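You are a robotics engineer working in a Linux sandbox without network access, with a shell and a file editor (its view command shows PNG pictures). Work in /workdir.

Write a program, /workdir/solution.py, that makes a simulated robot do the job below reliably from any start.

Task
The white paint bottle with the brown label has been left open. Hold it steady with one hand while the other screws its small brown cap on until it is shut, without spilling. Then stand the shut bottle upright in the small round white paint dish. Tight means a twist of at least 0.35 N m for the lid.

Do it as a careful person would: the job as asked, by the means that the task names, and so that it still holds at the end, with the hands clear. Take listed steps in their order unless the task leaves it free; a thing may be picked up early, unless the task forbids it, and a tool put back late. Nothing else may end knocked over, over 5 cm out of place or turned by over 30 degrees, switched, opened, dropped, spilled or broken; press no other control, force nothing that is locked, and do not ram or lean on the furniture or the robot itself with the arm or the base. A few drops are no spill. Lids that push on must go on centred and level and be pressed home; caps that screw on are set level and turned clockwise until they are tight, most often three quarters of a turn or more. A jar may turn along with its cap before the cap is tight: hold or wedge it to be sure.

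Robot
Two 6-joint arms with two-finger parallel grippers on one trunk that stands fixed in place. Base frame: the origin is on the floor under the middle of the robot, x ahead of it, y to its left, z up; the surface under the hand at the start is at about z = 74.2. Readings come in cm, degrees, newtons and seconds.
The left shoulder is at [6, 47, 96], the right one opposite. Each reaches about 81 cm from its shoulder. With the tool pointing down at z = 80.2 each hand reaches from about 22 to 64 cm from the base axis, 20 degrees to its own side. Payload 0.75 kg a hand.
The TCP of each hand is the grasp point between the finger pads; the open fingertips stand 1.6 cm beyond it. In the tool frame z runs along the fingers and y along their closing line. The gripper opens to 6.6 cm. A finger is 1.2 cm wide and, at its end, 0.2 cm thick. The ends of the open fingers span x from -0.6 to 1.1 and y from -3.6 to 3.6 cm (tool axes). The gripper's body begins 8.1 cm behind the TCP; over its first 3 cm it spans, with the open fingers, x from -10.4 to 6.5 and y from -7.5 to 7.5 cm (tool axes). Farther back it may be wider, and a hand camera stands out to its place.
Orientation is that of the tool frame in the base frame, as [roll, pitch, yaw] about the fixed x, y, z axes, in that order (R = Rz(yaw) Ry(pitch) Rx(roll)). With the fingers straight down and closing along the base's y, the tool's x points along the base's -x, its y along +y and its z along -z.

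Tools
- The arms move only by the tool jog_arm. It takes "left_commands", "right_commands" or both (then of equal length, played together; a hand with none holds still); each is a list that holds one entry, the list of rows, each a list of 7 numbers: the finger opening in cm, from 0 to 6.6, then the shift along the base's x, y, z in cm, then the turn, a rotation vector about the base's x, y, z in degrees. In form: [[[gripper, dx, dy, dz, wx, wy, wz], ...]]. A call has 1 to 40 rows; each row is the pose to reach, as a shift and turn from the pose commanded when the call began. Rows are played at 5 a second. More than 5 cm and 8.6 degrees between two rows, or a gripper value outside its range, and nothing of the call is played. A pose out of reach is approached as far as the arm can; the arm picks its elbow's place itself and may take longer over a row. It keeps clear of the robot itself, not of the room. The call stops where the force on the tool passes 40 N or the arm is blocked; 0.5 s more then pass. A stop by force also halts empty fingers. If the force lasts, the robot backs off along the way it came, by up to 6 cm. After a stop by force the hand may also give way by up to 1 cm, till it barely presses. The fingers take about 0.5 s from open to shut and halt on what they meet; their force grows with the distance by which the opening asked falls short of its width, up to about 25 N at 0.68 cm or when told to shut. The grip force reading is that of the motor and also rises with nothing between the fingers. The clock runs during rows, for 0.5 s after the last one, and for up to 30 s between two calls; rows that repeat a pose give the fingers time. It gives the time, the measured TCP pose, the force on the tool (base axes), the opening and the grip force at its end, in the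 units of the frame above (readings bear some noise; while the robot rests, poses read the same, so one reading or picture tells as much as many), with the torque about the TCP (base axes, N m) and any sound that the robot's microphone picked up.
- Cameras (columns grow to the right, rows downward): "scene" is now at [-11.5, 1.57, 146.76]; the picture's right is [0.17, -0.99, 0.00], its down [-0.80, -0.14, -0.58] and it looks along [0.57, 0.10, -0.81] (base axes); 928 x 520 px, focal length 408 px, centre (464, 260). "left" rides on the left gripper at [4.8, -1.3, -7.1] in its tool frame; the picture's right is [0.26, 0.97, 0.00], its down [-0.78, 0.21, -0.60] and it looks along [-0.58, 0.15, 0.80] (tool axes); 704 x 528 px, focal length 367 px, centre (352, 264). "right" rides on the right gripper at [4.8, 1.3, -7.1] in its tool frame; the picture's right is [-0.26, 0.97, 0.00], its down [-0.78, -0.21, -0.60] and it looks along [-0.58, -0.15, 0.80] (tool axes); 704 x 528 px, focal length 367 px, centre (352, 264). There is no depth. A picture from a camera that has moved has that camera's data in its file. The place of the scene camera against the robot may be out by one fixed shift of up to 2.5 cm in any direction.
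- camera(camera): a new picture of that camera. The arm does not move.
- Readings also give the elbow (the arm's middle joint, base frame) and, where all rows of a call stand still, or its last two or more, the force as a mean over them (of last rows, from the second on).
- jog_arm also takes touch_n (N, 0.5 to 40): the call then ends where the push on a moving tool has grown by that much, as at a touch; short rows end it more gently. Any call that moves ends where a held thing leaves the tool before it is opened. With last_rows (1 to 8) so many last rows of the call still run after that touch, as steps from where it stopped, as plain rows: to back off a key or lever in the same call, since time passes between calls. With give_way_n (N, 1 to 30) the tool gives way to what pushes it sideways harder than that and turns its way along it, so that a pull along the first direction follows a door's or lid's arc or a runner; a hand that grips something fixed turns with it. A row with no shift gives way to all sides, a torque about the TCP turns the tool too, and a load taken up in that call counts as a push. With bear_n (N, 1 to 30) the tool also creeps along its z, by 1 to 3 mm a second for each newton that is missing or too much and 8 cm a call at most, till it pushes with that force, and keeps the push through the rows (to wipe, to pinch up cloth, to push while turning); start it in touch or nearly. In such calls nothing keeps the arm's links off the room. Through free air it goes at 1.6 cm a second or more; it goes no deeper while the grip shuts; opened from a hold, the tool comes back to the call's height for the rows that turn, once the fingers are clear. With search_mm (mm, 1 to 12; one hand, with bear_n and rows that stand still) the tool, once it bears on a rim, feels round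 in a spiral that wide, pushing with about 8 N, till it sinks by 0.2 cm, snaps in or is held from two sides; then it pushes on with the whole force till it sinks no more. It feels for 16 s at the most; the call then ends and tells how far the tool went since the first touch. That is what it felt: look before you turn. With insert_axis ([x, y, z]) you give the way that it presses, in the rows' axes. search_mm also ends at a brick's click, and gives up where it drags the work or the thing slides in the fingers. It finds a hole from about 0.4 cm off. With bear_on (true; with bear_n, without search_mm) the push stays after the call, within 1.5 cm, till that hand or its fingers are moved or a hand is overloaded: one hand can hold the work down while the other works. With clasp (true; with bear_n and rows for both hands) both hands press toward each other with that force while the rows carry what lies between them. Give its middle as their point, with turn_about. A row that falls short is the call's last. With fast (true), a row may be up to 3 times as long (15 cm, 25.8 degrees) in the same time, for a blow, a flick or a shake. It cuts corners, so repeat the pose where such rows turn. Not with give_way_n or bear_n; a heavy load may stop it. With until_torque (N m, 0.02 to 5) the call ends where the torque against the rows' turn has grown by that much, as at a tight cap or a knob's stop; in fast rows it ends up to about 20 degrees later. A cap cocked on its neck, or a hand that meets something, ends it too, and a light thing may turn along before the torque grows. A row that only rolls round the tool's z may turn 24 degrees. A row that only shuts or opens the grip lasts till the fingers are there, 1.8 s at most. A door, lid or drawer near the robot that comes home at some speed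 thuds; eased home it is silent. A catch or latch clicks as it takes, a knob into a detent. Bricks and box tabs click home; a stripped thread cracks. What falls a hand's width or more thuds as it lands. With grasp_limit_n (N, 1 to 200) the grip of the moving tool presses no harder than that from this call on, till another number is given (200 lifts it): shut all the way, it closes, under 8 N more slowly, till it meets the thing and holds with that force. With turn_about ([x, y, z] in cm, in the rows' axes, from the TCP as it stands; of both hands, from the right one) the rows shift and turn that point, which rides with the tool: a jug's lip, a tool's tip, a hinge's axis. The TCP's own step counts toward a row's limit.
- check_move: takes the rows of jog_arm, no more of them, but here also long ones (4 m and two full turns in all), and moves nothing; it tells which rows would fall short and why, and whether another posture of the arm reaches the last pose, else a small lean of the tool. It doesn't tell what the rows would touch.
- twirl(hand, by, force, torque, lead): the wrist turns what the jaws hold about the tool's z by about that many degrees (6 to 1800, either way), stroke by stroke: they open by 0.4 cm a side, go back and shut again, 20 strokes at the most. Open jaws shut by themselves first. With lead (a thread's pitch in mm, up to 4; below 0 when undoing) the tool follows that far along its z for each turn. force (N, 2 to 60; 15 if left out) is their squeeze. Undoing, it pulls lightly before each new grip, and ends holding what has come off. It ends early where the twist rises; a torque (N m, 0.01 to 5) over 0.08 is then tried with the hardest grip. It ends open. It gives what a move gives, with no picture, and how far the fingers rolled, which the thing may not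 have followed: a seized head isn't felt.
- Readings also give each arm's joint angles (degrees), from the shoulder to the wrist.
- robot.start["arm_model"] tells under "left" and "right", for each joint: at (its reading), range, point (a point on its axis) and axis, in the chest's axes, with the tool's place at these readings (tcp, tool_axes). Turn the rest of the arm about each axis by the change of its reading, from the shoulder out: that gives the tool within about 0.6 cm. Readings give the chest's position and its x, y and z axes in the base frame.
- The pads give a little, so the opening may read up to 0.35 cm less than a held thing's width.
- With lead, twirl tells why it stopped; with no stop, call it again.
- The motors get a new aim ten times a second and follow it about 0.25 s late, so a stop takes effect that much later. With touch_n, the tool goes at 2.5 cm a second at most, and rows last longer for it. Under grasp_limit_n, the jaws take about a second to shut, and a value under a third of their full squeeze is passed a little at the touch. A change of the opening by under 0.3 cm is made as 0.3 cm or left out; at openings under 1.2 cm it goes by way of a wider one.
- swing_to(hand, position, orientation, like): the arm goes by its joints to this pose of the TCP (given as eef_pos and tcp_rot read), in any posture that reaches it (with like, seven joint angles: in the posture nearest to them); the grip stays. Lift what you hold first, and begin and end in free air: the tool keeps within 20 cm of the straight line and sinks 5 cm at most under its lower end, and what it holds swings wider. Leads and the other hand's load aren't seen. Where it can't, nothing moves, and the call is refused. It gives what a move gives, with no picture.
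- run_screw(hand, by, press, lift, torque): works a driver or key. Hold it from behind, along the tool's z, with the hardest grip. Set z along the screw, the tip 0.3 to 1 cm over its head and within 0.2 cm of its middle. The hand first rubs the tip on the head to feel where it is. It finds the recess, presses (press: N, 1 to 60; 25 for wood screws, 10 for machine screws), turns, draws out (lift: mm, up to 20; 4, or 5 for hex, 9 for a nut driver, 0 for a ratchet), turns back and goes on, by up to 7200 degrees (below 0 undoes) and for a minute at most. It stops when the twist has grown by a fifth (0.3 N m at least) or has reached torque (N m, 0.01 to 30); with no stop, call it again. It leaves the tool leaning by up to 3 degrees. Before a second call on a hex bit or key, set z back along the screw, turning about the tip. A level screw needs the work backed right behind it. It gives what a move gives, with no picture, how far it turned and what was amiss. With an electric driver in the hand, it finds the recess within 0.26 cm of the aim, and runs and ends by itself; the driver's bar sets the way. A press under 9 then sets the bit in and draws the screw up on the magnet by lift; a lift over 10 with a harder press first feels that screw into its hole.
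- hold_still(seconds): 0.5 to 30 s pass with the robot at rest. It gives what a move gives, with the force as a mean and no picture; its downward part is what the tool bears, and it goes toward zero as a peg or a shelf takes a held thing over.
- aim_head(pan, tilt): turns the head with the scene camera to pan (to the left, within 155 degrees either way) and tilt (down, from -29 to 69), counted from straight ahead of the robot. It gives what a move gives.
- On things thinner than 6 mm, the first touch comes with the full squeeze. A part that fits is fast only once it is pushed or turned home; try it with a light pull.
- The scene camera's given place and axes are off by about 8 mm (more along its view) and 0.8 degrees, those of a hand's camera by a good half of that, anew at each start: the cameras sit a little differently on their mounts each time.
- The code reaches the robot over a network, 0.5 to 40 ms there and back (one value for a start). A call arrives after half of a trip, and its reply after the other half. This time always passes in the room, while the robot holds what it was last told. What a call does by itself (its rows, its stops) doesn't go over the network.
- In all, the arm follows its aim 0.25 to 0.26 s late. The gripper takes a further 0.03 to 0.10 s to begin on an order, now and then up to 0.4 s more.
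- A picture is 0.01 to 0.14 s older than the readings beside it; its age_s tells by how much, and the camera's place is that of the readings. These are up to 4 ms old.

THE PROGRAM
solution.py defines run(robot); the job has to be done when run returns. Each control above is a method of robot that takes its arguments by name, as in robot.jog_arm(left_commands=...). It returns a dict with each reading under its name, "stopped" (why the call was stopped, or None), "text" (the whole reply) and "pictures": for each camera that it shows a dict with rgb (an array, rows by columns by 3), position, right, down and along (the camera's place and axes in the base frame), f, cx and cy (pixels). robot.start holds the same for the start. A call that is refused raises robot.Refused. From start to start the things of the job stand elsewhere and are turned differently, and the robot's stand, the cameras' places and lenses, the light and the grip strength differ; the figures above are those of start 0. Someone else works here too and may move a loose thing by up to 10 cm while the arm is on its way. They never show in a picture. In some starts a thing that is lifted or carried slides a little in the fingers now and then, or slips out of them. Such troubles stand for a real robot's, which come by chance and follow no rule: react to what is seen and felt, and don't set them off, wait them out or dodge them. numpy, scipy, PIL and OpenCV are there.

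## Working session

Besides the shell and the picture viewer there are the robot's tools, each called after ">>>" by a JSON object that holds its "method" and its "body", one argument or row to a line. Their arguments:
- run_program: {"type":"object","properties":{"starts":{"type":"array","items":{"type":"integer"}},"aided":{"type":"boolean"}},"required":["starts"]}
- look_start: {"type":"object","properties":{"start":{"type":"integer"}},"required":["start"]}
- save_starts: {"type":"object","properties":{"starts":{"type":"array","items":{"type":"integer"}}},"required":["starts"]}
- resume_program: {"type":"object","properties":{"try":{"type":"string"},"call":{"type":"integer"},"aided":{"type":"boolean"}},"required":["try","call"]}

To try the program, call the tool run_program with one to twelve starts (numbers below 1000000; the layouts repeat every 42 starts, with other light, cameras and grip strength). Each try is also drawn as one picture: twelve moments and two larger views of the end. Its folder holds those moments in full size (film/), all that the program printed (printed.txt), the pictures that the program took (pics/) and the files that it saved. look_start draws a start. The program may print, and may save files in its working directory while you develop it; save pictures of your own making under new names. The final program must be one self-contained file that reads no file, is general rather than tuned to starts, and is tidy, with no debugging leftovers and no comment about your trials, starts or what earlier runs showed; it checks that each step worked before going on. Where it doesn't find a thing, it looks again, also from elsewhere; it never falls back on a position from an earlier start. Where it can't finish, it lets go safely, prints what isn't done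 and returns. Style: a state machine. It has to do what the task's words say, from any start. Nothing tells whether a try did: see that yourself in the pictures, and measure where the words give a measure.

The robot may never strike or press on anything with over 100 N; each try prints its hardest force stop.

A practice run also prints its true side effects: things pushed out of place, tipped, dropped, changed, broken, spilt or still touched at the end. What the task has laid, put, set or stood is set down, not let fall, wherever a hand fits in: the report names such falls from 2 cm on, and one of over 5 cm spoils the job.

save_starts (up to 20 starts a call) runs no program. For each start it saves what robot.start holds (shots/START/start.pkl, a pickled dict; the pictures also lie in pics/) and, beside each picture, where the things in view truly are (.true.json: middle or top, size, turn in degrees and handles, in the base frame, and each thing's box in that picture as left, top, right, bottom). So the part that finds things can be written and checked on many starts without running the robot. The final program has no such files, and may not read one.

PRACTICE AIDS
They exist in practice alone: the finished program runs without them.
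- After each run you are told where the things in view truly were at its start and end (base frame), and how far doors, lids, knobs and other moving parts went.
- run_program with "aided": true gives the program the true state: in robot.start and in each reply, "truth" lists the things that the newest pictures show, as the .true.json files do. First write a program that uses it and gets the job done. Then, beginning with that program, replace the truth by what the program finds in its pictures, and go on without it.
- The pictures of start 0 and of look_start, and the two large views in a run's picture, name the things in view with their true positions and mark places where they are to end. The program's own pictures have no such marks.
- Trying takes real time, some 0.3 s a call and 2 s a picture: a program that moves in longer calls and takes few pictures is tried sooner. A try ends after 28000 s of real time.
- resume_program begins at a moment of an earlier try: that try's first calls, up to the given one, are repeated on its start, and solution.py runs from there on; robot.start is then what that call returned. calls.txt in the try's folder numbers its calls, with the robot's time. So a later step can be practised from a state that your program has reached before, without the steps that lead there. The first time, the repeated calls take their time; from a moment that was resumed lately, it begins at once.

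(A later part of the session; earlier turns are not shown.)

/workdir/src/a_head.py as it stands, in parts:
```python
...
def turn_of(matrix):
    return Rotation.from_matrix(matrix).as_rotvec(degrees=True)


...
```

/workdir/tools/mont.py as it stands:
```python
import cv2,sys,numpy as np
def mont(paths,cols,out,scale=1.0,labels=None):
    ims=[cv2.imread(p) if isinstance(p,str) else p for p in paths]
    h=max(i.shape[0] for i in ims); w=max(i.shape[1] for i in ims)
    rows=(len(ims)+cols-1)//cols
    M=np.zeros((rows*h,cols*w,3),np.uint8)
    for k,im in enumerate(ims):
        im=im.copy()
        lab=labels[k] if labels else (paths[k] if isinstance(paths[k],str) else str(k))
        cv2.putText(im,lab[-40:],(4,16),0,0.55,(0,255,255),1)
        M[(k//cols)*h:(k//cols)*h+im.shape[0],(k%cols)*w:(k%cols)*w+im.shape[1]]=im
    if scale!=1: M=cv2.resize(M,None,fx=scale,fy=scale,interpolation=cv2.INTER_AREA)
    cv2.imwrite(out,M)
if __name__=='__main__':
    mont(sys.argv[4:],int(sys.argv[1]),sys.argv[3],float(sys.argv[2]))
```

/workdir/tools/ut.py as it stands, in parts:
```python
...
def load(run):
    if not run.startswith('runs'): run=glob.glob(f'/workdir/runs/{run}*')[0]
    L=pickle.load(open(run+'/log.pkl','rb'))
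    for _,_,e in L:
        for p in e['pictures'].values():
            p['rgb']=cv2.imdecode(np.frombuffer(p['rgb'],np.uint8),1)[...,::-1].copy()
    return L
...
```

```bash
cd /workdir && cat src/e_job.py; cat dev/log.py; cat tools/ut.py tools/vt.py
```

```text
# ---------------------------------------------------------------- the job

HOLD_PITCH, HOLD_HEIGHT = 6, 9.8      # the left hand's grip round the bottle
CAP_PITCH = 58                        # the left hand's grip on the cap
SEATED = 15.8                         # height of the cap's lower edge when it sits on the neck, loose
TIGHT = .46                           # N m beyond the wrist's own friction
MAX_SETBACKS = 1


class Job:
    """The state machine: each state does one step, checks it and names the next."""

    def __init__(self, robot):
        self.rig = Rig(robot)
        self.left, self.right = self.rig.left, self.rig.right
        self.bottle = self.cap = self.dish = self.table = None
        self.cap_is_on = self.cap_is_tight = self.stands_in_dish = False
        self.put_back = {}            # for each full hand, the pose at which it took its load

    def run(self):
        state, setbacks = self.survey, 0
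        while state is not None:
            try:
                state = state()
            except Setback as setback:
                print(f'{state.__name__}: {setback}')
                setbacks += 1
                self.let_go()
                state = self.survey if setbacks < MAX_SETBACKS else None
        if not self.cap_is_tight:
            print('Not done: the cap is not screwed tight.')
        if not self.stands_in_dish:
            print('Not done: the bottle does not stand in the dish.')

    # States

    def survey(self):
        """Get the arms out of the way, find the three things and map the free table."""
        self.park(self.right)
        self.park(self.left)
        self.rig.call('aim_head', pan=0, tilt=52)
        view = self.rig.scene_view()
        self.dish = self.find(DISH, view)
        exact = self.look_at(self.right, DISH, self.dish).place
        self.park(self.right)
        view = self.rig.scene_view()
        seen = locate(view, DISH, self.dish, 3, 0)
        if seen is not None and level_distance(on_table(view, seen.place), exact) < 7:
            shift = (exact - on_table(view, seen.place)) * [1, 1, 0]
            self.rig.scene_shift, view.origin = self.rig.scene_shift + shift, view.origin + shift
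        self.dish, self.bottle = at_height(exact, TABLE), self.find(BOTTLE, view)
        self.cap_is_on = locate(view, CAP, self.bottle + SEATED * UP, 2, 0) is not None
        things = [(DISH, self.dish), (BOTTLE, self.bottle)]
        if not self.cap_is_on:
            view.blank_out(hull_of(BOTTLE, self.bottle))
            self.cap = self.find(CAP, view)
            things.append((CAP, self.cap))
        self.table = TableMap(view, things)
        return self.stand_in_dish if self.cap_is_tight else self.bring_bottle

    def bring_bottle(self):
        """Move the bottle to a spot where both hands can work on it."""
        spot = self.work_spot()
        if level_distance(spot, self.bottle) > 1:
            if self.left.reaches(self.bottle + HOLD_HEIGHT * UP, HOLD_PITCH, 57):
                arm, planned = self.left, self.bottle
                self.take_bottle()
            else:
                arm, planned = self.right, self.bottle
                self.take_from_above(NECK, self.bottle, BOTTLE_HEIGHT, spot)
            if level_distance(planned, self.bottle) > 3:
                spot = self.work_spot()
            self.carry(arm, spot - self.bottle, self.lift_for(spot))
            self.set_down(arm, 0)
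            self.bottle = spot
            if arm is self.right:
                self.park(arm)
        return self.hold_bottle if self.cap_is_on else self.fetch_cap

    def fetch_cap(self):
        left = self.left
        self.cap = self.look_at(left, CAP, self.cap).place
        above_neck = self.bottle + (BOTTLE_HEIGHT + 5) * UP
        pitch = left.steepest_pitch([self.cap + 1.6 * UP, above_neck], CAP_PITCH, 44)
        for distance, spread in ((9, 12), (2.5, 3)):
            if self.blocks_cap(self.bottle):
                raise Setback('the bottle stands too near the cap')
            left.move(left.stand_off(self.cap + .6 * UP, distance + 1.5, pitch), pitched(pitch), within=.4)
            self.cap = self.see(left, CAP, self.cap, spread, level=distance > 5).place
        left.move(self.cap + .45 * UP, pitched(pitch), offset=FINGER_CORNER, step=.6, within=.12)
        self.take(left, 2 * CAP_RADIUS)
        return self.set_cap

    def set_cap(self):
        """Line the cap up with the neck in two views at right angles, and lower it on."""
        left, right = self.left, self.right
        tcp, axes = left.pose()
        grip = Fit(axes.T @ (self.cap - tcp), axes.T, 0, 0)
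        neck = self.bottle + BOTTLE_HEIGHT * UP
        left.move(at_height(self.cap, neck[2] + 4), offset=grip.place, step=1.5)
        right.travel(right.stand_off(neck + 3 * UP, 15, 0), 55)
        self.see(right, BOTTLE, self.bottle, 2.5, level=True)
        left.move(neck + 2.5 * UP, offset=grip.place, step=1.5, within=.3)
        left.camera.look(level=True)
        for attempt in range(5):
            gap = 2.5 if attempt == 0 else 1.
            for _ in range(7):
                grip, error = self.cap_against_neck(grip)
                if gap < .6 and level_distance(error, [0, 0]) < .05 and angle_between(left.pose()[1] @ grip.axes[:, 2], UP) < 2:
                    break
                gap = max(gap / 2.2, .5)
                left.move(left.point(grip.place) - error + gap * UP, grip.axes[:, 2], offset=grip.place, step=.5, within=.04)
            left.move(left.point(grip.place) - error - 1.25 * UP, grip.axes[:, 2], offset=grip.place, step=.3, learn=False)
            grip, error = self.cap_against_neck(grip)
            if error[2] < -.55:
                break
            left.move(left.point(grip.place) + 1.2 * UP, offset=grip.place, step=.4)
        else:
            raise Setback('the cap does not go on the neck')
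        self.release(left)
        self.cap_is_on = self.sits_on_neck(right)
        if not self.cap_is_on:
            raise Setback('the cap did not stay on the neck')
        self.park(right)
        return self.hold_bottle

    def hold_bottle(self):
        self.take_bottle()
        if not self.right.reaches(self.bottle + (BOTTLE_HEIGHT + 3) * UP, 90, 59.8):
            raise Setback('the bottle is out of the right hand\'s reach')
        return self.screw_cap

    def screw_cap(self):
        """Turn the cap clockwise, stroke by stroke, until the wrist feels it tight."""
        right = self.right
        self.take_from_above(CAP, self.bottle + SEATED * UP, CAP_HEIGHT)
        del self.put_back[right]
        twists = []
        for _ in range(7):
            for _ in range(7):
                right.roll_by(20)
                twists.append(abs(right.read('torque')[2]))
                print('twist', twists[-1], self.left.read('torque'))
                self.cap_is_tight = twists[-1] - min(min(twists), .15) > TIGHT
                if self.cap_is_tight:
                    break
            right.grip(4.4)
            right.roll_by(-right.joints()[5])
            if self.cap_is_tight:
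                right.grip(OPEN)
                right.move(right.point() + 4 * UP)
                self.release(self.left)
                return self.stand_in_dish
            self.shut_on(right, 2 * CAP_RADIUS)
        raise Setback('the cap does not come tight')

    def stand_in_dish(self):
        """The right hand carries the bottle by its cap while the left hand's camera watches."""
        left, right = self.left, self.right
        watch = self.look_at(left, DISH, self.dish, 34)
        self.dish = watch.place
        self.take_from_above(CAP, self.bottle + SEATED * UP, CAP_HEIGHT, self.dish)
        lift = DISH_HEIGHT + .9
        self.carry(right, (self.dish - self.bottle) * [1, 1, 0], lift)
        for _ in range(4):
            view = left.camera.look()
            bottle, dish = locate(view, BOTTLE, self.dish + lift * UP, 2.5), locate(view, DISH, self.dish, 12)
            if bottle is None or dish is None:
                raise Setback('the bottle is not seen over the dish')
            self.dish, error = dish.place, (dish.place - bottle.place) * [1, 1, 0]
            if np.linalg.norm(error) < .25:
                break
            right.move(right.point() + error, self.put_back[right][1], step=.7, within=.15)
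        self.set_down(right, DISH_FLOOR)
        self.park(right)
        return self.check

    def check(self):
        view = self.left.camera.look()
        bottle, dish = locate(view, BOTTLE, self.dish + DISH_FLOOR * UP, 3, tilt=3), locate(view, DISH, self.dish, 3)
        self.stands_in_dish = (bottle is not None and dish is not None and level_distance(bottle.place, dish.place) < 1.3
                               and angle_between(bottle.axes[:, 2], UP) < 5)
        if not self.stands_in_dish:
            raise Setback('the bottle does not stand upright in the dish')
        self.park(self.left)
        return None

    # Looking

    def see(self, arm, model, near, spread, level=False):
        fit = locate(arm.camera.look(level), model, near, spread)
        if fit is None:
            raise Setback(f'the {arm.side} camera does not see the {model.name} where it was')
        return fit

    def look_at(self, arm, model, near, distance=30):
        """Find a thing with a hand's camera from above all things, wherever it may have been moved meanwhile."""
        arm.travel(arm.stand_off(arm.stand_off(at_height(near, TABLE), model.radius + 3, 0), distance, 60), 60)
        return self.see(arm, model, near, 15, level=True)

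    def find(self, model, scene):
        """The place of a thing on the table, from the head camera or else from the hands' cameras."""
        fit = locate(scene, model, np.array([48, 0, TABLE]), 36, 0)
        if fit is not None:
            return on_table(scene, fit.place)
        for arm, x, y in ((self.left, 55, 10), (self.left, 42, -5), (self.right, 42, -5), (self.right, 30, -20)):
            try:
                return at_height(self.look_at(arm, model, np.array([x, y, TABLE]), 36).place, TABLE)
            except Setback:
                continue
            finally:
                self.park(arm)
        raise Setback(f'the {model.name} is not found')

    def cap_against_neck(self, grip):
        """The held cap's pose in the left tool frame, and its offset from the bottle's mouth."""
        tcp, axes = self.left.pose()
        front, side = self.left.camera.look(), self.right.camera.look()
        cap = locate(front, CAP, tcp + axes @ grip.place, 1, tilt=6)
        if cap is None:
            raise Setback('the cap is no longer in the fingers')
        front.blank_out(hull_of(CAP, cap.place))
        neck, bottle = locate(front, NECK, self.bottle, 2), locate(side, BOTTLE, self.bottle, 2.5)
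        if neck is None or bottle is None:
            raise Setback('the bottle\'s neck is not seen under the cap')
        offset = cap.place - neck.place
        sideways = unit(np.cross(UP, bottle.place - side.origin))
        slack = .02 + .3 * np.abs(sideways + UP)
        beside = fit_outline(side, cap_outline, bottle.place + offset, cap.axes, slack, .01, (4, 3, 2))
        if beside.count >= 20:
            across = np.array([unit(np.cross(UP, neck.place - front.origin)), sideways, UP])
            offset = np.linalg.solve(across, [across[0] @ offset, sideways @ (beside.place - bottle.place), offset[2]])
        print('offset', cap.place - neck.place, offset, 'tilt', turn_of(cap.axes)[:2], cap.count, neck.count, beside.count)
        return Fit(axes.T @ (cap.place - tcp), axes.T @ cap.axes, 0, 0), offset - BOTTLE_HEIGHT * UP

    def sits_on_neck(self, arm):
        view = arm.camera.look()
        bottle = locate(view, BOTTLE, self.bottle, 2.5)
        cap = bottle and locate(view, CAP, bottle.place + SEATED * UP, 1)
        return cap is not None and cap.place[2] - bottle.place[2] < SEATED + .5

    # Planning

    def blocks_cap(self, places):
        """Whether a bottle at these places is in the way of the left hand as it takes the cap."""
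        ahead = unit((self.cap - self.left.shoulder) * [1, 1, 0])
        return (np.abs((places - self.cap) @ np.cross(UP, ahead)) < 12) & ((places - self.cap) @ ahead < 9.5)

    def lift_for(self, spots):
        """How high the bottle has to be carried on the straight way to each spot."""
        way = np.linspace(self.bottle, spots, 20)
        lift = np.full(way.shape[1:-1], 1.)
        for model, place in [(DISH, self.dish)] + ([] if self.cap_is_on else [(CAP, self.cap)]):
            margin = min(BOTTLE_RADIUS + model.radius + 1.5, level_distance(self.bottle, place) - .1)
            lift = np.maximum(lift, (level_distance(way, place).min(axis=0) < margin) * (model.height + 1))
        return lift

    def work_spot(self):
        """The nearest free spot where the left hand can cap and hold the bottle and the right one stands over it."""
        spots = self.table.points[self.table.room_at(self.table.points) > 2]
        spots = np.vstack([self.bottle, spots[level_distance(spots, self.bottle) > 2.5]])
        from_left, from_right = (level_distance(spots, arm.shoulder) for arm in (self.left, self.right))
        ahead = unit((spots - self.left.shoulder) * [1, 1, 0])
        from_platform = spots[:, 0] - 11 * ahead[:, 0] - 7.5 * np.abs(ahead[:, 1]) - PLATFORM_FRONT
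        room_on_way = self.table.room_at(np.linspace(self.bottle, spots, 20))
        margins = np.array([55.5 - from_right, 71.5 - from_left, from_left - 50, from_platform - .5,
                            level_distance(spots, self.dish) - BOTTLE_RADIUS - DISH_RADIUS - 1, room_on_way[-1] - 3.8])
        margins[-2:, 0] = np.maximum(margins[-2:, 0], .5)
        allowed = (margins > 0).all(axis=0) & (room_on_way.min(axis=0) >= min(2.5, room_on_way[0, 0] - .5))
        if not self.cap_is_on:
            allowed &= ~self.blocks_cap(spots)
        if not allowed.any():
            raise Setback('there is no free spot that both hands reach')
        cost = (np.clip(2.5 - margins, 0, None) ** 2).sum(axis=0) + 2 * self.lift_for(spots) + .05 * level_distance(spots, self.bottle)
        cost[0] -= 6
        return spots[np.where(allowed, cost, np.inf).argmin()]

    # Handling

    def park(self, arm):
        place = np.array([28, .65 * arm.shoulder[1], SAFE_HEIGHT + 6])
        if arm.aim is None:
            arm.swing(place, 75)
        elif np.linalg.norm(arm.point() - place) > 3:
            arm.travel(place, 75)

    def shut_on(self, arm, width):
        if abs(arm.grip(0) - width + .25) > .45:
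            raise Setback(f'the {arm.side} fingers missed their hold')

    def take(self, arm, width):
        tcp, axes = arm.pose()
        self.put_back[arm] = tcp, axes.T @ UP
        self.shut_on(arm, width)

    def take_bottle(self):
        """The left hand closes round the bottle's body."""
        left = self.left
        self.bottle = self.look_at(left, BOTTLE, self.bottle).place
        for back, height, pitch, spread in ((12, 15.5, 25, 12), (4.5, HOLD_HEIGHT + 1.5, HOLD_PITCH, 2.5)):
            left.move(left.stand_off(self.bottle + height * UP, back, 0), pitched(pitch), within=.3)
            self.bottle = self.see(left, BOTTLE, self.bottle, spread, level=True).place
        left.move(self.bottle + HOLD_HEIGHT * UP, pitched(HOLD_PITCH), offset=(0, 0, -.7), step=.7)
        self.take(left, 2 * BOTTLE_RADIUS - .2)
        self.bottle = at_height(self.bottle, TABLE)

    def take_from_above(self, model, place, top, goal=None):
        """The right hand closes on the cap or the neck; with a goal, leaning as far as it must to reach that too."""
        right = self.right
        height = place[2] + top
        pitch = 90 if goal is None else right.steepest_pitch([at_height(goal, height + 4), at_height(place, height + 4)], 90, 55)
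        if level_distance(right.point(), place) > 3:
            hover_pitch = right.steepest_pitch([at_height(place, SAFE_HEIGHT)], pitch, 50)
            right.travel(right.stand_off(at_height(place, SAFE_HEIGHT), 2, 0), hover_pitch)
            place = self.see(right, model, place, 3, level=True).place
        for clearance in (1., -1.15):
            right.move(place + (top + clearance) * UP, pitched(pitch), offset=FINGER_END, step=.7, within=.15 if clearance > 0 else .05)
            place = self.see(right, model, place, 2, level=clearance > 0).place
        if level_distance(right.point(FINGER_END), place) > .08:
            right.move(place + (top + clearance) * UP, pitched(pitch), offset=FINGER_END, step=.7, within=.05)
        self.take(right, 2 * (CAP_RADIUS if model is CAP else NECK_RADIUS))
        self.bottle = at_height(place, TABLE)

    def carry(self, arm, shift, lift):
        start, up = self.put_back[arm]
        arm.move(start + lift * UP, up, step=.5, within=.15)
        arm.move(start + shift + lift * UP, up, step=1., within=.25)

    def set_down(self, arm, rise):
        """Lower the load till it stands, `rise` higher than where it was taken, and let it go."""
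        start, up = self.put_back[arm]
        arm.move(at_height(arm.point(), start[2] + rise - .35), up, step=.4, learn=False)
        self.release(arm)

    def release(self, arm):
        arm.grip(OPEN)
        self.put_back.pop(arm, None)
        tcp, axes = arm.pose()
        arm.move(tcp - 5 * axes[:, 2] + 1.5 * UP, step=1.)

    def let_go(self):
        """Put whatever is held back where it was taken, and draw both hands away."""
        for arm in (self.right, self.left):
            try:
                if arm in self.put_back and arm.read('finger_gap') > 1:
                    start, up = self.put_back[arm]
                    arm.move(at_height(start, max(arm.point()[2], start[2])), up, step=1.)
                    self.set_down(arm, 0)
                elif arm.aim is not None and (arm.opening < OPEN or arm.point()[2] < SAFE_HEIGHT - 3):
                    self.release(arm)
            except Setback as setback:
                print(f'letting go: {setback}')
        self.put_back.clear()


def on_table(view, place):
    """Where the line of sight to a place meets the table."""
    sight = place - view.origin
    return view.origin + sight * (TABLE - view.origin[2]) / sight[2]


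def run(robot):
    Job(robot).run()


# ---- development wrapper
import pickle, warnings
warnings.filterwarnings('ignore')
np.set_printoptions(precision=2, suppress=True, linewidth=200)
class Logged:
    def __init__(s, robot):
        s.r = robot; s.start = robot.start; s.Refused = robot.Refused; s.log = []; s.truth = {}; s.notes = []
        s.note('start', {}, robot.start)
    def note(s, name, kw, rep):
        for t in rep.get('truth', []) or []:
            if isinstance(t, dict): s.truth[t['name']] = t
        e = {k: v for k, v in rep.items() if k != 'pictures'}
        e['pictures'] = {c: dict(p) for c, p in (rep.get('pictures') or {}).items()}
        s.log.append((name, kw, e))
    def __getattr__(s, name):
        def f(**kw):
            rep = getattr(s.r, name)(**kw); s.note(name, kw, rep); return rep
        return f
    def save(s):
        for _, _, e in s.log:
            for p in e['pictures'].values():
                if not isinstance(p['rgb'], bytes): p['rgb'] = cv2.imencode('.jpg', p['rgb'][..., ::-1], [cv2.IMWRITE_JPEG_QUALITY, 98, cv2.IMWRITE_JPEG_SAMPLING_FACTOR, cv2.IMWRITE_JPEG_SAMPLING_FACTOR_444])[1].tobytes()
        pickle.dump(s.log, open('log.pkl', 'wb')); pickle.dump(s.notes, open('notes.pkl', 'wb'))
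LOG = None
_follow = Arm.follow
def _logged_follow(self, path, learn=True):
    q0 = self.joints(); lo, hi = self.rising.copy(), self.falling.copy()
    _follow(self, path, learn)
    LOG.notes.append(('follow', len(LOG.log) - 1, self.side, q0, np.array(path), self.joints(), lo, hi, learn, self.forward(self.joints())[0] - self.forward(path[-1])[0]))
Arm.follow = _logged_follow
_locate = locate
def _T():
    return {k: np.array(LOG.truth[n]['centre']) - [0, 0, h] for k, n, h in (('bottle', 'sepia wash bottle', 8.4), ('neck', 'sepia wash bottle', 8.4), ('cap', 'lid', .8), ('dish', 'paint dish', 1.15)) if n in LOG.truth}
_vinit = View.__init__
def _view_init(self, picture, origin, axes):
    _vinit(self, picture, origin, axes); self.index = len(LOG.log) - 1
View.__init__ = _view_init
def locate(view, model, near, spread, *a, **k):
    fit = _locate(view, model, near, spread, *a, **k)
    LOG.notes.append(('locate', view.index, model.name, view.origin.copy(), view.axes.copy(), np.array(near), spread, a, k, None if fit is None else tuple(fit), _T().get(model.name), np.packbits(view.clear > .5)))
    return fit
_look = HandCamera.look
def _logged_look(self, level=False):
    v = _look(self, level)
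    LOG.notes.append(('look', v.index, self.arm.side, level, turn_of(self.arm.skew), self.offset - self.given[0], turn_of(self.axes @ self.given[1].T), self.arm.joints(), self.arm.pose()))
    return v
HandCamera.look = _logged_look
_tinit = TableMap.__init__
def _table_init(self, view, things):
    _tinit(self, view, things); LOG.notes.append(('table', view.index, self.room.astype('f2'), [(m.name, p) for m, p in things]))
TableMap.__init__ = _table_init
def _wrap(name):
    f = getattr(Job, name)
    def g(self, *a, **k):
        LOG.notes.append(('state', len(LOG.log) - 1, name, self.rig.readings['clock']))
        r = f(self, *a, **k)
        if name == 'work_spot': LOG.notes.append(('spot', len(LOG.log) - 1, r, self.bottle, self.lift_for(r)))
        return r
    g.__name__ = name; setattr(Job, name, g)
for _n in ('survey', 'bring_bottle', 'fetch_cap', 'set_cap', 'hold_bottle', 'screw_cap', 'stand_in_dish', 'check', 'let_go', 'work_spot'): _wrap(_n)
_run = run
def run(robot):
    global LOG
    LOG = Logged(robot)
    try:
        _run(LOG)
    finally:
        LOG.save()
import pickle,cv2,numpy as np,sys,glob
from scipy.spatial.transform import Rotation as Rot
from scipy.optimize import least_squares
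from mont import mont
np.set_printoptions(precision=2,suppress=True,linewidth=200)
def load(run):
    if not run.startswith('runs'): run=glob.glob(f'/workdir/runs/{run}*')[0]
    L=pickle.load(open(run+'/log.pkl','rb'))
    for _,_,e in L:
        for p in e['pictures'].values():
            p['rgb']=cv2.imdecode(np.frombuffer(p['rgb'],np.uint8),1)[...,::-1].copy()
    return L
def pics(L):
    last=None
    for i,(n,kw,e) in enumerate(L):
        if 'left_eef_pos' in e: last=e
        for c,p in e['pictures'].items():
            yield i,c,p,last,e
def rotv(w): return Rot.from_rotvec(np.asarray(w,float),degrees=True).as_matrix()
def logR(R): return Rot.from_matrix(R).as_rotvec(degrees=True)
def from_rpy(a): return Rot.from_euler('xyz', a, degrees=True).as_matrix()
def camR(p):
    R=np.column_stack([p['right'],p['down'],p['along']]); u,_,v=np.linalg.svd(R); return u@v
def manhattan(p,yaw=45.,draw=False):
    g=cv2.cvtColor(p['rgb'],cv2.COLOR_RGB2GRAY)
    S=cv2.createLineSegmentDetector().detect(g)[0][:,0]
    Ln=np.hypot(S[:,0]-S[:,2],S[:,1]-S[:,3]); S=S[Ln>22]; Ln=Ln[Ln>22]
    c=np.array([p['cx']-.5,p['cy']-.5])
    a=np.c_[(S[:,:2]-c)/p['f'],np.ones(len(S))]; b=np.c_[(S[:,2:]-c)/p['f'],np.ones(len(S))]
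    n=np.cross(a,b); n/=np.linalg.norm(n,axis=1)[:,None]
    R=camR(p); n=n@R.T
    D=rotv([0,0,yaw])
    g=np.arange(-7,7.1,1.0); W=np.stack(np.meshgrid(g,g,g),-1).reshape(-1,3)
    Rs=Rot.from_rotvec(W,degrees=True).as_matrix()
    e=np.abs(np.einsum('wij,nj,ik->wnk',Rs,n,D,optimize=True)).min(2)
    sc=(np.exp(-(e/np.radians(.7))**2)*np.minimum(Ln,120)).sum(1); w=W[sc.argmax()]
    for s in (.7,.4,.25):
        f=lambda w:(lambda E:E[np.arange(len(E)),np.abs(E).argmin(1)])(np.degrees(n@rotv(w).T@D))*np.minimum(Ln,120)/60
        w=least_squares(f,w,loss='arctan',f_scale=s).x
    E=np.degrees(n@rotv(w).T@D); k=np.abs(E).argmin(1); ok=np.abs(E).min(1)<.5
    if draw:
        im=p['rgb'][...,::-1].copy()
        for s,kk,o in zip(S,k,ok): cv2.line(im,tuple(s[:2].astype(int)),tuple(s[2:].astype(int)),[(0,0,255),(0,255,0),(255,0,0)][kk] if o else (0,255,255),1)
        return w,[int(Ln[ok&(k==j)].sum()) for j in range(3)],im
    return w,[int(Ln[ok&(k==j)].sum()) for j in range(3)]
import sys,types,time; sys.path.insert(0,'/workdir/tools')
from ut import load,pics,mont,pickle,glob
import warnings; warnings.filterwarnings('ignore')
exec(''.join(open(f).read() for f in sorted(glob.glob('/workdir/src/[a-z]_*.py'))))
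ROOM=turn([0,0,45])
def rawview(p): 
    v=View(p,np.array(p['position'],float),squared_up([p['right'],p['down'],p['along']])); v.rgb=p['rgb']; return v
def canvas(view,s=2): return cv2.resize((255*(view.rgb[...,::-1]/255.)**.7).astype(np.uint8),None,fx=s,fy=s,interpolation=cv2.INTER_CUBIC)
def residuals(view,outline_for,fit,span=3):
    o=outline_for((view.origin-fit.place)@fit.axes)
    px,a,b=(view.project(fit.place+(o.points+.01*st)@fit.axes.T) for st in (0,o.along,o.outward))
    n=unit(a-px)[:,::-1]*[1,-1]; n*=np.sign(((b-px)*n).sum(1,keepdims=True))
    e,f,vis=find_edges(view,px,n,o.kinds,span); return o,px,n,e,f,vis
def draw(im,view,outline_for,fit,s=2):
    o,px,n,e,f,vis=residuals(view,outline_for,fit)
    for p,q,ok,v in zip(px,e,f,vis):
        good=ok and np.linalg.norm(p-q)<1
        cv2.circle(im,tuple(np.clip(((p+.5)*s-.5)*16,-1e6,1e6).astype(int).tolist()),24,(0,255,0) if good else (0,0,255) if v else (255,0,0),-1,cv2.LINE_AA,4)
    return px
def cropto(im,px,s=2,size=480,pad=25):
    px=px[(px>0).all(1)&(px<[im.shape[1]/s,im.shape[0]/s]).all(1)]
    if not len(px): return cv2.resize(im,(size,size))
    c=(px.min(0)+px.max(0))/2*s; w=int((np.ptp(px,axis=0).max()/2+pad)*s)
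    return cv2.resize(cv2.getRectSubPix(im,(2*w,2*w),tuple(c.tolist())),(size,size),interpolation=cv2.INTER_AREA)
NAMES={'b':'sepia wash bottle','c':'lid','d':'paint dish'}
HALF={'b':8.4,'c':.8,'d':1.15}
def truth_at(L,i):
    t={}
    for n,kw,e in L[:i+1]:
        for x in e.get('truth') or []: t[x['name']]=x
    return {k:np.array(t[n]['centre'])-[0,0,HALF[k]] for k,n in NAMES.items() if n in t},t
```

```bash
cd /workdir && ls runs/016_start1 runs/016_start7; cat runs/016_start1/printed.txt; cat runs/016_start7/printed.txt; cat runs/016_start1/calls.txt | cut -c1-150 | head -120; cat tools/plot.py tools/mont.py
```

```text
runs/016_start1:
calls.txt
film
film.png
log.pkl
notes.pkl
pics
printed.txt
solution.py

runs/016_start7:
calls.txt
film
film.png
log.pkl
notes.pkl
pics
printed.txt
solution.py
offset [ 0.27  0.03 19.26] [ 0.21  0.09 19.26] tilt [-0.11 -0.69] 39 34 44
offset [-0.03  0.07 17.84] [-0.08  0.11 17.84] tilt [0.01 0.14] 37 45 44
offset [ 0.01  0.01 17.36] [-0.03  0.04 17.36] tilt [-0.07 -0.28] 36 42 41
offset [ 0.06  0.   17.24] [ 0.    0.06 17.24] tilt [0.09 0.16] 35 33 42
offset [ 0.02 -0.04 17.35] [-0.03  0.01 17.35] tilt [0.44 0.33] 35 44 45
offset [ 0.2  -0.18 16.76] [ 0.18 -0.15 16.76] tilt [-1.2  -0.88] 39 36 40
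offset [ 0.34 -0.28 18.1 ] [ 0.27 -0.2  18.1 ] tilt [-0.81 -0.56] 38 51 41
offset [ 0.13 -0.2  17.2 ] [-0.02 -0.04 17.2 ] tilt [0.51 1.42] 35 45 47
set_cap: the bottle's neck is not seen under the cap
letting go: the left arm was stopped: stopped in row 34 (left hand): the force on the tool passed its limit at 40 N (the readings are from after the stop); the commanded pose is now the measured one
Not done: the cap is not screwed tight.
Not done: the bottle does not stand in the dish.
bring_bottle: there is no free spot that both hands reach
Not done: the cap is not screwed tight.
Not done: the bottle does not stand in the dish.
1 1.4 s swing_to
2 3.1 s swing_to
3 4.2 s aim_head
4 4.2 s camera
5 7.4 s jog_arm
6 8.7 s jog_arm
7 8.7 s camera
8 11.9 s jog_arm
9 11.9 s camera
10 15.3 s jog_arm
11 16.6 s jog_arm
12 16.6 s camera
13 21.8 s jog_arm
14 21.8 s camera
15 24.5 s jog_arm
16 24.5 s camera
17 27.7 s jog_arm
18 29.4 s jog_arm
19 34.7 s jog_arm
20 37.9 s jog_arm
21 40.0 s jog_arm
22 40.0 s camera
23 45.6 s jog_arm
24 45.6 s camera
25 45.7 s camera
26 45.7 s camera
27 48.4 s jog_arm
28 49.7 s jog_arm
29 51.2 s jog_arm
30 52.5 s jog_arm
31 53.9 s jog_arm
32 53.9 s camera
33 53.9 s camera
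34 56.0 s jog_arm
35 57.3 s jog_arm
36 57.3 s camera
37 57.4 s camera
38 59.2 s jog_arm
39 60.6 s jog_arm
40 62.2 s jog_arm
41 63.5 s jog_arm
42 64.8 s jog_arm
43 64.8 s camera
44 64.8 s camera
45 66.7 s jog_arm
46 66.7 s camera
47 66.8 s camera
48 70.1 s jog_arm
49 70.1 s camera
50 70.1 s camera
51 72.4 s jog_arm
52 72.4 s camera
53 72.5 s camera
54 74.4 s jog_arm
55 75.7 s jog_arm
56 77.0 s jog_arm
57 78.3 s jog_arm
58 79.6 s jog_arm
59 79.7 s camera
60 79.7 s camera
61 82.8 s jog_arm
62 82.8 s camera
63 82.8 s camera
64 84.5 s jog_arm
65 87.6 s jog_arm
66 94.8 s jog_arm
67 102.1 s jog_arm
import numpy as np,cv2
from mont import mont
def plot(series,title='',w=600,h=400):
    im=np.full((h,w,3),255,np.uint8)
    X=np.concatenate([s[0] for s in series]); Y=np.concatenate([s[1] for s in series])
    x0,x1,y0,y1=X.min(),X.max(),Y.min(),Y.max()
    f=lambda x,y:(int(40+(w-50)*(x-x0)/(x1-x0+1e-9)),int(h-25-(h-45)*(y-y0)/(y1-y0+1e-9)))
    for v in np.linspace(x0,x1,6): cv2.line(im,f(v,y0),f(v,y1),(225,)*3); cv2.putText(im,'%.2f'%v,(f(v,y0)[0]-20,h-8),0,.4,(0,0,0))
    for v in np.linspace(y0,y1,6): cv2.line(im,f(x0,v),f(x1,v),(225,)*3); cv2.putText(im,'%.2f'%v,(0,f(x0,v)[1]),0,.4,(0,0,0))
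    for (x,y),c in zip(series,[(255,0,0),(0,0,255),(0,160,0),(160,0,160),(0,140,200),(0,0,0)]*5):
        P=[f(a,b) for a,b in zip(x,y)]
        for a,b in zip(P,P[1:]): cv2.line(im,a,b,c,1,cv2.LINE_AA)
        for a in P: cv2.circle(im,a,2,c,-1)
    cv2.putText(im,title,(200,14),0,.5,(0,0,0))
    return im
import cv2,sys,numpy as np
def mont(paths,cols,out,scale=1.0,labels=None):
    ims=[cv2.imread(p) if isinstance(p,str) else p for p in paths]
    h=max(i.shape[0] for i in ims); w=max(i.shape[1] for i in ims)
    rows=(len(ims)+cols-1)//cols
    M=np.zeros((rows*h,cols*w,3),np.uint8)
    for k,im in enumerate(ims):
        im=im.copy()
        lab=labels[k] if labels else (paths[k] if isinstance(paths[k],str) else str(k))
        cv2.putText(im,lab[-40:],(4,16),0,0.55,(0,255,255),1)
        M[(k//cols)*h:(k//cols)*h+im.shape[0],(k%cols)*w:(k%cols)*w+im.shape[1]]=im
    if scale!=1: M=cv2.resize(M,None,fx=scale,fy=scale,interpolation=cv2.INTER_AREA)
    cv2.imwrite(out,M)
if __name__=='__main__':
    mont(sys.argv[4:],int(sys.argv[1]),sys.argv[3],float(sys.argv[2]))
```

View /workdir/start0/pics/000_scene.png

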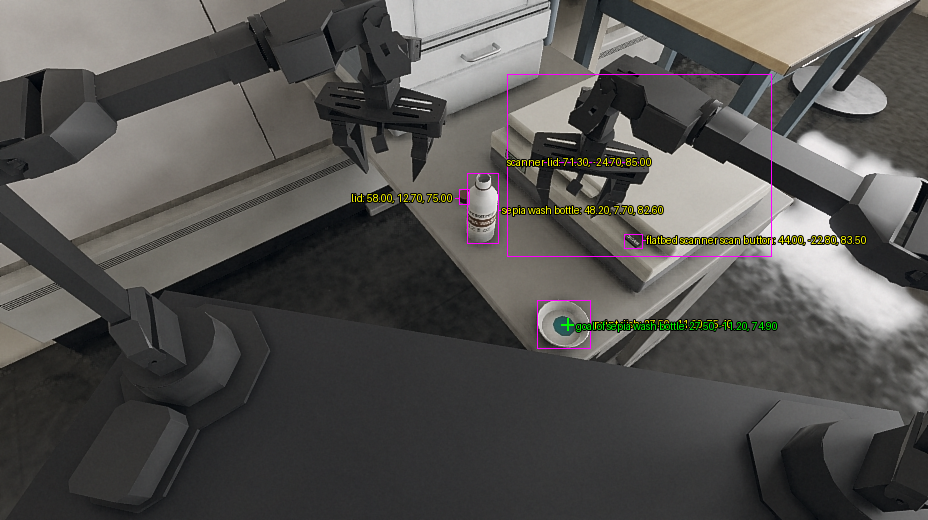

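```bash
cd /workdir && cat > tools/n1.py <<'EOF'
from vt import *
np.set_printoptions(precision=2,suppress=True,linewidth=200)
run=glob.glob(f'/workdir/runs/{sys.argv[1]}*')[0]
N=pickle.load(open(run+'/notes.pkl','rb'))
lo=int(sys.argv[2]) if len(sys.argv)>2 else 0; hi=int(sys.argv[3]) if len(sys.argv)>3 else 9999
for n in N:
    if not lo<=n[1]<=hi: continue
    if n[0]=='state': print('==',n[1:])
    elif n[0]=='spot': print('spot',n[1:])
    elif n[0]=='look': print(n[1],'look',n[2],'level' if n[3] else '','skew',n[4],'mount',n[5],n[6])
    elif n[0]=='locate':
        f=n[9]
        if f is None: print(n[1],'  locate',n[2],'NONE near',n[5],n[6],'truth',n[10])
        else: print(n[1],'  locate',n[2],f[0],'tilt',turn_of(f[1])[:2],'share %.2f n %d'%(f[2],f[3]),'err',None if n[10] is None else f[0]-n[10])
    elif n[0]=='follow':
        print(n[1],'follow',n[2],len(n[4]),'dq',n[4][-1]-n[3],'err',n[5]-n[4][-1],'dp',n[9])
EOF
cd tools; python3 n1.py 016_start7; python3 n1.py 016_start1
```

```text
== (0, 'survey', 0.0)
4   locate dish [ 26.63 -15.01  76.43] tilt [-0. -0.] share 1.00 n 60 err [-1.47 -0.61  2.18]
5 follow right 9 dq [ 18.52 -39.61  32.33  -0.04  -9.18  -0.15] err [-2.1  -2.21 -0.    1.54  0.21 -2.66] dp [-0.08 -0.22  0.56]
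6 follow right 2 dq [ 2.1   2.21  0.04 -1.54 -0.25  2.66] err [ 0.8  -0.44  0.05 -0.85  0.13  0.63] dp [ 0.   -0.1   0.06]
7 look right level skew [-0.64 -2.44  3.23] mount [0.22 0.13 0.71] [ 0.06  0.04 -0.51]
7   locate dish [ 29.15 -15.54  73.71] tilt [ 0. -0.] share 0.98 n 59 err [ 1.05 -1.14 -0.54]
8 follow right 9 dq [-18.71  40.53 -34.    -0.02  11.19  -2.63] err [ 0.45  0.36 -0.18 -0.55  0.2   0.43] dp [ 0.03  0.06 -0.08]
9   locate dish [ 26.68 -14.91  76.28] tilt [-0.  0.] share 1.00 n 60 err [-1.42 -0.51  2.03]
9   locate bottle [57.09 -1.8  76.03] tilt [-0. -0.] share 0.67 n 43 err [-0.01 -1.3   1.83]
9   locate cap NONE near [58.81 -1.84 90.  ] 2 truth [54.4  9.2 74.2]
9   locate cap [56.87  8.15 73.65] tilt [0. 0.] share 0.80 n 64 err [ 2.47 -1.05 -0.55]
== (9, 'bring_bottle', 12.5)
== (9, 'work_spot', 12.5)
== (9, 'let_go', 12.5)
== (0, 'survey', 0.0)
4   locate dish [ 28.52 -11.34  77.2 ] tilt [-0. -0.] share 1.00 n 60 err [-1.58  2.56  2.95]
5 follow right 9 dq [ 18.45 -27.96  29.23   0.15 -17.59  -0.54] err [-0.08 -1.74  0.04  0.12  0.03 -0.26] dp [-0.1  -0.13  0.56]
6 follow right 1 dq [ 0.08  1.74 -0.   -0.12 -0.07  0.26] err [-0.43 -0.34 -0.01  0.35  0.07 -0.67] dp [ 0.01 -0.06  0.11]
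7 look right level skew [-1.35  1.49  0.79] mount [ 0.06 -0.04  0.64] [-0.04  0.01 -0.07]
7   locate dish [ 29.63 -13.92  74.71] tilt [ 0. -0.] share 1.00 n 60 err [-0.47 -0.02  0.46]
8 follow right 7 dq [-17.57  26.14 -28.39  -1.3   16.05  -1.52] err [ 0.14  0.36 -0.25 -0.33  0.12  0.2 ] dp [ 0.11  0.03 -0.03]
9   locate dish [ 28.54 -11.32  77.13] tilt [-0. -0.] share 1.00 n 60 err [-1.56  2.58  2.88]
9   locate bottle [41.66 -6.84 77.46] tilt [-0. -0.] share 0.69 n 44 err [-2.64  0.36  3.26]
9   locate cap NONE near [44.15 -7.06 90.  ] 2 truth [54.4  9.2 74.2]
9   locate cap [54.97  9.94 73.87] tilt [-0.  0.] share 0.80 n 64 err [ 0.57  0.74 -0.33]
== (9, 'bring_bottle', 11.9)
== (9, 'work_spot', 11.9)
spot (9, array([44.15, -7.06, 74.2 ]), array([44.15, -7.06, 74.2 ]), np.float64(1.0))
== (9, 'fetch_cap', 11.9)
10 follow left 9 dq [  0.35  19.02  -3.07   0.1  -32.19  -0.52] err [ 0.11 -0.22 -0.22  0.3   0.32 -0.27] dp [-0.1  -0.11  0.25]
11 follow left 1 dq [-0.11  0.23  0.24 -0.3  -0.35  0.27] err [-0.15 -0.21  0.08  0.01 -0.05  0.05] dp [0.03 0.1  0.11]
12 look left level skew [-0.29  0.17 -3.3 ] mount [-0.12  0.36 -0.54] [-0.06 -0.06 -0.05]
12   locate cap [54.54  9.16 74.16] tilt [0. 0.] share 0.78 n 62 err [ 0.14 -0.04 -0.04]
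13 follow left 17 dq [  0.81  38.29 -19.58  -0.39 -20.7   -2.32] err [ 0.12  0.31 -0.18  0.    0.17 -0.19] dp [-0.08 -0.09 -0.22]
14 look left level skew [-0.48  0.17 -3.56] mount [-0.13  0.36 -0.54] [-0.05 -0.04 -0.05]
14   locate cap [54.35  9.31 74.36] tilt [0. 0.] share 0.74 n 59 err [-0.05  0.11  0.16]
15 follow left 5 dq [-0.13 10.73 -8.78  0.01 -2.25  0.2 ] err [-0.11  0.19  0.01  0.27  0.25 -0.31] dp [-0.06  0.15 -0.25]
16 look left  skew [-0.48  0.17 -3.56] mount [-0.13  0.36 -0.54] [-0.08 -0.03 -0.05]
16   locate cap [54.3   9.31 74.42] tilt [0. 0.] share 0.68 n 54 err [-0.1   0.11  0.22]
17 follow left 8 dq [ 0.14  5.86 -7.81 -0.28  1.5   0.33] err [ 0.    0.14 -0.16 -0.13  0.33  0.45] dp [-0.03  0.04 -0.12]
== (18, 'set_cap', 29.4)
19 follow left 21 dq [  0.03 -16.88 -11.19   0.25  28.07  -0.23] err [ 0.03  0.22  0.37 -0.26 -0.29  0.02] dp [-0.01  0.06 -0.44]
20 follow right 10 dq [  8.89  15.71   4.21   0.72 -39.8   -0.1 ] err [ 0.39  0.23  0.2  -0.42  0.21  0.92] dp [-0.23  0.03 -0.34]
21 follow right 5 dq [ -0.43   5.42   7.05   0.44 -13.11  -1.03] err [ 0.02 -0.02 -0.03 -0.3  -0.17  0.36] dp [0.06 0.03 0.07]
22 look right level skew [-0.83  1.67  1.2 ] mount [ 0.06 -0.03  0.64] [-0.03 -0.01 -0.04]
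22   locate bottle [43.48 -7.27 74.89] tilt [-0.  0.] share 0.89 n 71 err [-0.82 -0.07  0.69]
23 follow left 20 dq [ 16.81  13.61 -22.11   0.2    8.49  -0.37] err [-0.05 -0.3   0.19 -0.19  0.08  0.26] dp [0.05 0.13 0.19]
24 look left level skew [-0.13  0.05 -3.24] mount [-0.13  0.36 -0.54] [-0.08 -0.03 -0.05]
25 look left  skew [-0.13  0.05 -3.24] mount [-0.13  0.36 -0.54] [-0.08 -0.03 -0.05]
26 look right  skew [-0.83  1.67  1.2 ] mount [ 0.06 -0.03  0.64] [-0.02 -0.   -0.03]
25   locate cap [44.23 -6.9  93.91] tilt [-0.11 -0.69] share 0.71 n 39 err [-0.17  0.2   0.31]
25   locate neck [43.96 -6.93 74.64] tilt [0. 0.] share 0.79 n 34 err [-0.34  0.27  0.44]
26   locate bottle [43.46 -7.29 74.89] tilt [0. 0.] share 0.88 n 70 err [-0.84 -0.09  0.69]
27 follow left 5 dq [ 0.1   0.45  1.52  0.32 -1.49  0.35] err [-0.04 -0.02  0.26  0.01 -0.44 -0.24] dp [ 0.06 -0.02 -0.08]
28 follow left 1 dq [ 0.04  0.02 -0.26 -0.01  0.44  0.24] err [ 0.02 -0.04 -0.4  -0.01  0.02 -0.13] dp [ 0.05 -0.11  0.33]
29 follow left 2 dq [-0.02  0.04  0.4   0.01 -0.02  0.13] err [ 0.03 -0.01  0.09  0.11  0.08 -0.12] dp [-0.08  0.01 -0.07]
30 follow left 1 dq [-0.03  0.01 -0.09 -0.11 -0.08  0.12] err [ 0.03 -0.01 -0.17 -0.18 -0.37  0.29] dp [ 0.11 -0.13  0.2 ]
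31 follow left 1 dq [-0.03  0.01  0.17  0.18  0.37 -0.29] err [ 0.02 -0.01 -0.03 -0.1   0.47  0.29] dp [-0.07  0.11 -0.05]
32 look left  skew [-0.13  0.05 -3.24] mount [-0.13  0.36 -0.54] [-0.08 -0.03 -0.05]
33 look right  skew [-0.83  1.67  1.2 ] mount [ 0.06 -0.03  0.64] [-0.02 -0.   -0.02]
32   locate cap [43.93 -6.87 92.56] tilt [0.01 0.14] share 0.67 n 37 err [-0.27  0.23  0.36]
32   locate neck [43.95 -6.93 74.71] tilt [ 0. -0.] share 0.90 n 45 err [-0.35  0.27  0.51]
33   locate bottle [43.49 -7.31 74.89] tilt [0. 0.] share 0.86 n 69 err [-0.81 -0.11  0.69]
34 follow left 2 dq [-0.01  0.42  0.25  0.08 -0.77 -0.36] err [-0.    0.09 -0.1   0.08  0.23 -0.18] dp [-0.04  0.02 -0.07]
35 follow left 1 dq [ 0.   -0.09  0.1  -0.08 -0.23  0.18] err [-0.01  0.08 -0.08 -0.01  0.15  0.12] dp [ 0.    0.03 -0.06]
36 look left  skew [-0.13  0.05 -3.24] mount [-0.13  0.36 -0.54] [-0.08 -0.03 -0.05]
37 look right  skew [-0.83  1.67  1.2 ] mount [ 0.06 -0.03  0.64] [ 0.   -0.   -0.01]
36   locate cap [44.   -6.94 91.99] tilt [-0.07 -0.28] share 0.65 n 36 err [-0.2   0.26  0.39]
36   locate neck [43.99 -6.95 74.63] tilt [-0. -0.] share 0.98 n 42 err [-0.31  0.25  0.43]
37   locate bottle [43.5  -7.31 74.89] tilt [-0.  0.] share 0.85 n 68 err [-0.8  -0.11  0.69]
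38 follow left 1 dq [-0.02  0.41 -0.72  0.08  0.53  0.21] err [-0.03  0.21 -0.28  0.25  0.1  -0.11] dp [-0.   -0.06 -0.07]
39 follow left 1 dq [ 0.03 -0.21  0.28 -0.25 -0.1   0.11] err [-0.04  0.2   0.54  0.03 -0.82 -0.13] dp [ 0.06 -0.03 -0.47]
40 follow left 2 dq [ 0.04 -0.2  -0.54 -0.03  0.82  0.13] err [ 0.02  0.1   0.07 -0.13 -0.08 -0.08] dp [ 0.01  0.01 -0.15]
41 follow left 1 dq [-0.02 -0.1  -0.07  0.13  0.08  0.08] err [-0.    0.06  0.06  0.04 -0.18 -0.12] dp [ 0.01 -0.03 -0.08]
42 follow left 1 dq [ 0.   -0.06 -0.06 -0.04  0.18  0.12] err [ 0.02 -0.03  0.03 -0.15  0.17  0.18] dp [-0.01  0.06 -0.02]
43 look left  skew [-0.13  0.05 -3.24] mount [-0.13  0.36 -0.54] [-0.08 -0.03 -0.05]
44 look right  skew [-0.83  1.67  1.2 ] mount [ 0.06 -0.03  0.64] [ 0.    0.   -0.01]
43   locate cap [44.01 -6.92 91.92] tilt [0.09 0.16] share 0.64 n 35 err [-0.29  0.28  0.42]
43   locate neck [43.95 -6.92 74.67] tilt [-0.  0.] share 0.82 n 33 err [-0.35  0.28  0.47]
44   locate bottle [43.5  -7.32 74.9 ] tilt [-0.  0.] share 0.88 n 70 err [-0.8  -0.12  0.7 ]
45 follow left 1 dq [ 0.01 -0.02 -0.01  0.11 -0.14 -0.36] err [-0.01 -0.02 -0.09  0.1   0.16 -0.22] dp [-0.02  0.01  0.05]
46 look left  skew [-0.13  0.05 -3.24] mount [-0.13  0.36 -0.54] [-0.08 -0.03 -0.05]
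47 look right  skew [-0.83  1.67  1.2 ] mount [ 0.06 -0.03  0.64] [ 0.    0.   -0.01]
46   locate cap [44.   -6.97 91.99] tilt [0.44 0.33] share 0.62 n 35 err [-0.2   0.23  0.39]
46   locate neck [43.98 -6.94 74.64] tilt [-0. -0.] share 1.00 n 44 err [-0.32  0.26  0.44]
47   locate bottle [43.5  -7.32 74.9 ] tilt [0. 0.] share 0.86 n 69 err [-0.8  -0.12  0.7 ]
48 follow left 10 dq [ 0.01 -0.06  3.74 -0.1  -4.23  0.16] err [-0.03 -0.74 -0.53 -0.02 -0.15 -0.18] dp [ 0.19 -0.2   1.27]
49 look left  skew [-0.13  0.05 -3.24] mount [-0.13  0.36 -0.54] [-0.08 -0.03 -0.05]
50 look right  skew [-0.83  1.67  1.2 ] mount [ 0.06 -0.03  0.64] [ 0.    0.   -0.01]
49   locate cap [44.24 -7.22 91.45] tilt [-1.2  -0.88] share 0.70 n 39 err [-0.26  0.28  0.35]
49   locate neck [44.04 -7.05 74.69] tilt [ 0. -0.] share 0.90 n 36 err [-0.26  0.25  0.49]
50   locate bottle [43.56 -7.4  74.9 ] tilt [0. 0.] share 0.81 n 65 err [-0.74 -0.1   0.7 ]
51 follow left 5 dq [ 0.   -0.24 -1.86  0.    2.09  0.  ] err [-0.06 -0.   -0.25  0.09  0.31 -0.11] dp [0.03 0.04 0.12]
52 look left  skew [-0.13  0.05 -3.24] mount [-0.13  0.36 -0.54] [-0.08 -0.03 -0.05]
53 look right  skew [-0.83  1.67  1.2 ] mount [ 0.06 -0.03  0.64] [ 0.    0.   -0.01]
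52   locate cap [44.29 -7.2  92.74] tilt [-0.81 -0.56] share 0.68 n 38 err [-0.21  0.2   0.34]
52   locate neck [43.95 -6.92 74.63] tilt [0. 0.] share 0.91 n 51 err [-0.35  0.28  0.43]
53   locate bottle [43.5  -7.33 74.9 ] tilt [-0. -0.] share 0.89 n 71 err [-0.8  -0.13  0.7 ]
54 follow left 3 dq [ 0.11  0.1   1.   -0.09 -0.11  0.16] err [-0.08  0.08 -0.39  0.03 -0.   -0.12] dp [ 0.14 -0.05  0.18]
55 follow left 1 dq [ 0.08 -0.08  0.39 -0.03  0.    0.12] err [ 0.    0.03  0.24 -0.09 -0.16 -0.03] dp [-0.    0.04 -0.17]
56 follow left 1 dq [-0.   -0.03 -0.24  0.09  0.16  0.03] err [ 0.03  0.    0.19 -0.08 -0.23  0.26] dp [-0.01 -0.01 -0.1 ]
57 follow left 1 dq [-0.03 -0.   -0.19  0.08  0.23 -0.26] err [-0.01  0.02 -0.28 -0.01  0.18  0.04] dp [ 0.03 -0.02  0.14]
58 follow left 1 dq [ 0.01 -0.02  0.28  0.01 -0.18 -0.04] err [ 0.01 -0.04  0.06 -0.01 -0.24  0.05] dp [ 0.02 -0.05  0.05]
59 look left  skew [-0.13  0.05 -3.24] mount [-0.13  0.36 -0.54] [-0.08 -0.03 -0.05]
60 look right  skew [-0.83  1.67  1.2 ] mount [ 0.06 -0.03  0.64] [ 0.    0.   -0.01]
59   locate cap [44.1  -7.13 91.84] tilt [0.51 1.42] share 0.62 n 35 err [-0.2   0.17  0.24]
59   locate neck [43.97 -6.93 74.64] tilt [-0. -0.] share 0.98 n 45 err [-0.33  0.27  0.44]
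60   locate bottle [43.51 -7.31 74.9 ] tilt [-0.  0.] share 0.90 n 72 err [-0.79 -0.11  0.7 ]
61 follow left 9 dq [ 0.03 -0.74  5.   -0.21 -5.51 -1.22] err [ 0.17 -0.09  0.06 -0.37 -0.13  0.32] dp [-0.07 -0.07  0.09]
62 look left  skew [-0.13  0.05 -3.24] mount [-0.13  0.36 -0.54] [-0.08 -0.03 -0.05]
63 look right  skew [-0.83  1.67  1.2 ] mount [ 0.06 -0.03  0.64] [ 0.    0.   -0.01]
62   locate cap [43.98 -7.07 89.65] tilt [-1.58 -0.95] share 0.47 n 32 err [-0.22  0.23 -0.45]
62   locate neck NONE near [44.15 -7.06 74.2 ] 2 truth [44.3 -7.3 74.2]
63   locate bottle [43.62 -7.35 74.86] tilt [-0. -0.] share 0.86 n 69 err [-0.68 -0.05  0.66]
== (63, 'let_go', 82.8)
65 follow right 10 dq [ -0.08 -10.63  -1.24   0.2   11.86  -0.23] err [-0.25  0.08  0.07  0.49 -0.27 -0.49] dp [ 0.09 -0.02 -0.05]
66 follow left 30 dq [-17.09 -10.78  18.93   0.48  -6.47   0.75] err [ 0.07  0.06 -0.09  0.1  -0.19 -0.05] dp [ 0.01 -0.14  0.03]
```

```bash
cd /workdir && cat > tools/n2.py <<'EOF'
from vt import *
run=glob.glob(f'/workdir/runs/{sys.argv[1]}*')[0]
N=pickle.load(open(run+'/notes.pkl','rb')); L=load(sys.argv[1])
for n in N:
    if n[0]=='table':
        room=n[2].astype(float); im=cv2.applyColorMap(np.clip(room*25,0,255).astype(np.uint8),cv2.COLORMAP_JET)
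        im=cv2.resize(im,None,fx=4,fy=4,interpolation=cv2.INTER_NEAREST)
        for name,p in n[3]:
            cv2.circle(im,(int((p[0]-18)*8),int((p[1]+50)*8)),int({'dish':5,'bottle':3.1,'cap':1.7}[name]*8),(255,255,255),1)
        im=cv2.rotate(im[::-1].copy(),cv2.ROTATE_90_COUNTERCLOCKWISE)
        sc=L[n[1]][2]['pictures']['scene']['rgb'][...,::-1]
        mont([im,sc],2,'/workdir/view/a.png',labels=['',''])
EOF
cd tools; python3 n2.py 016_start7
```

```text
(no output)
```

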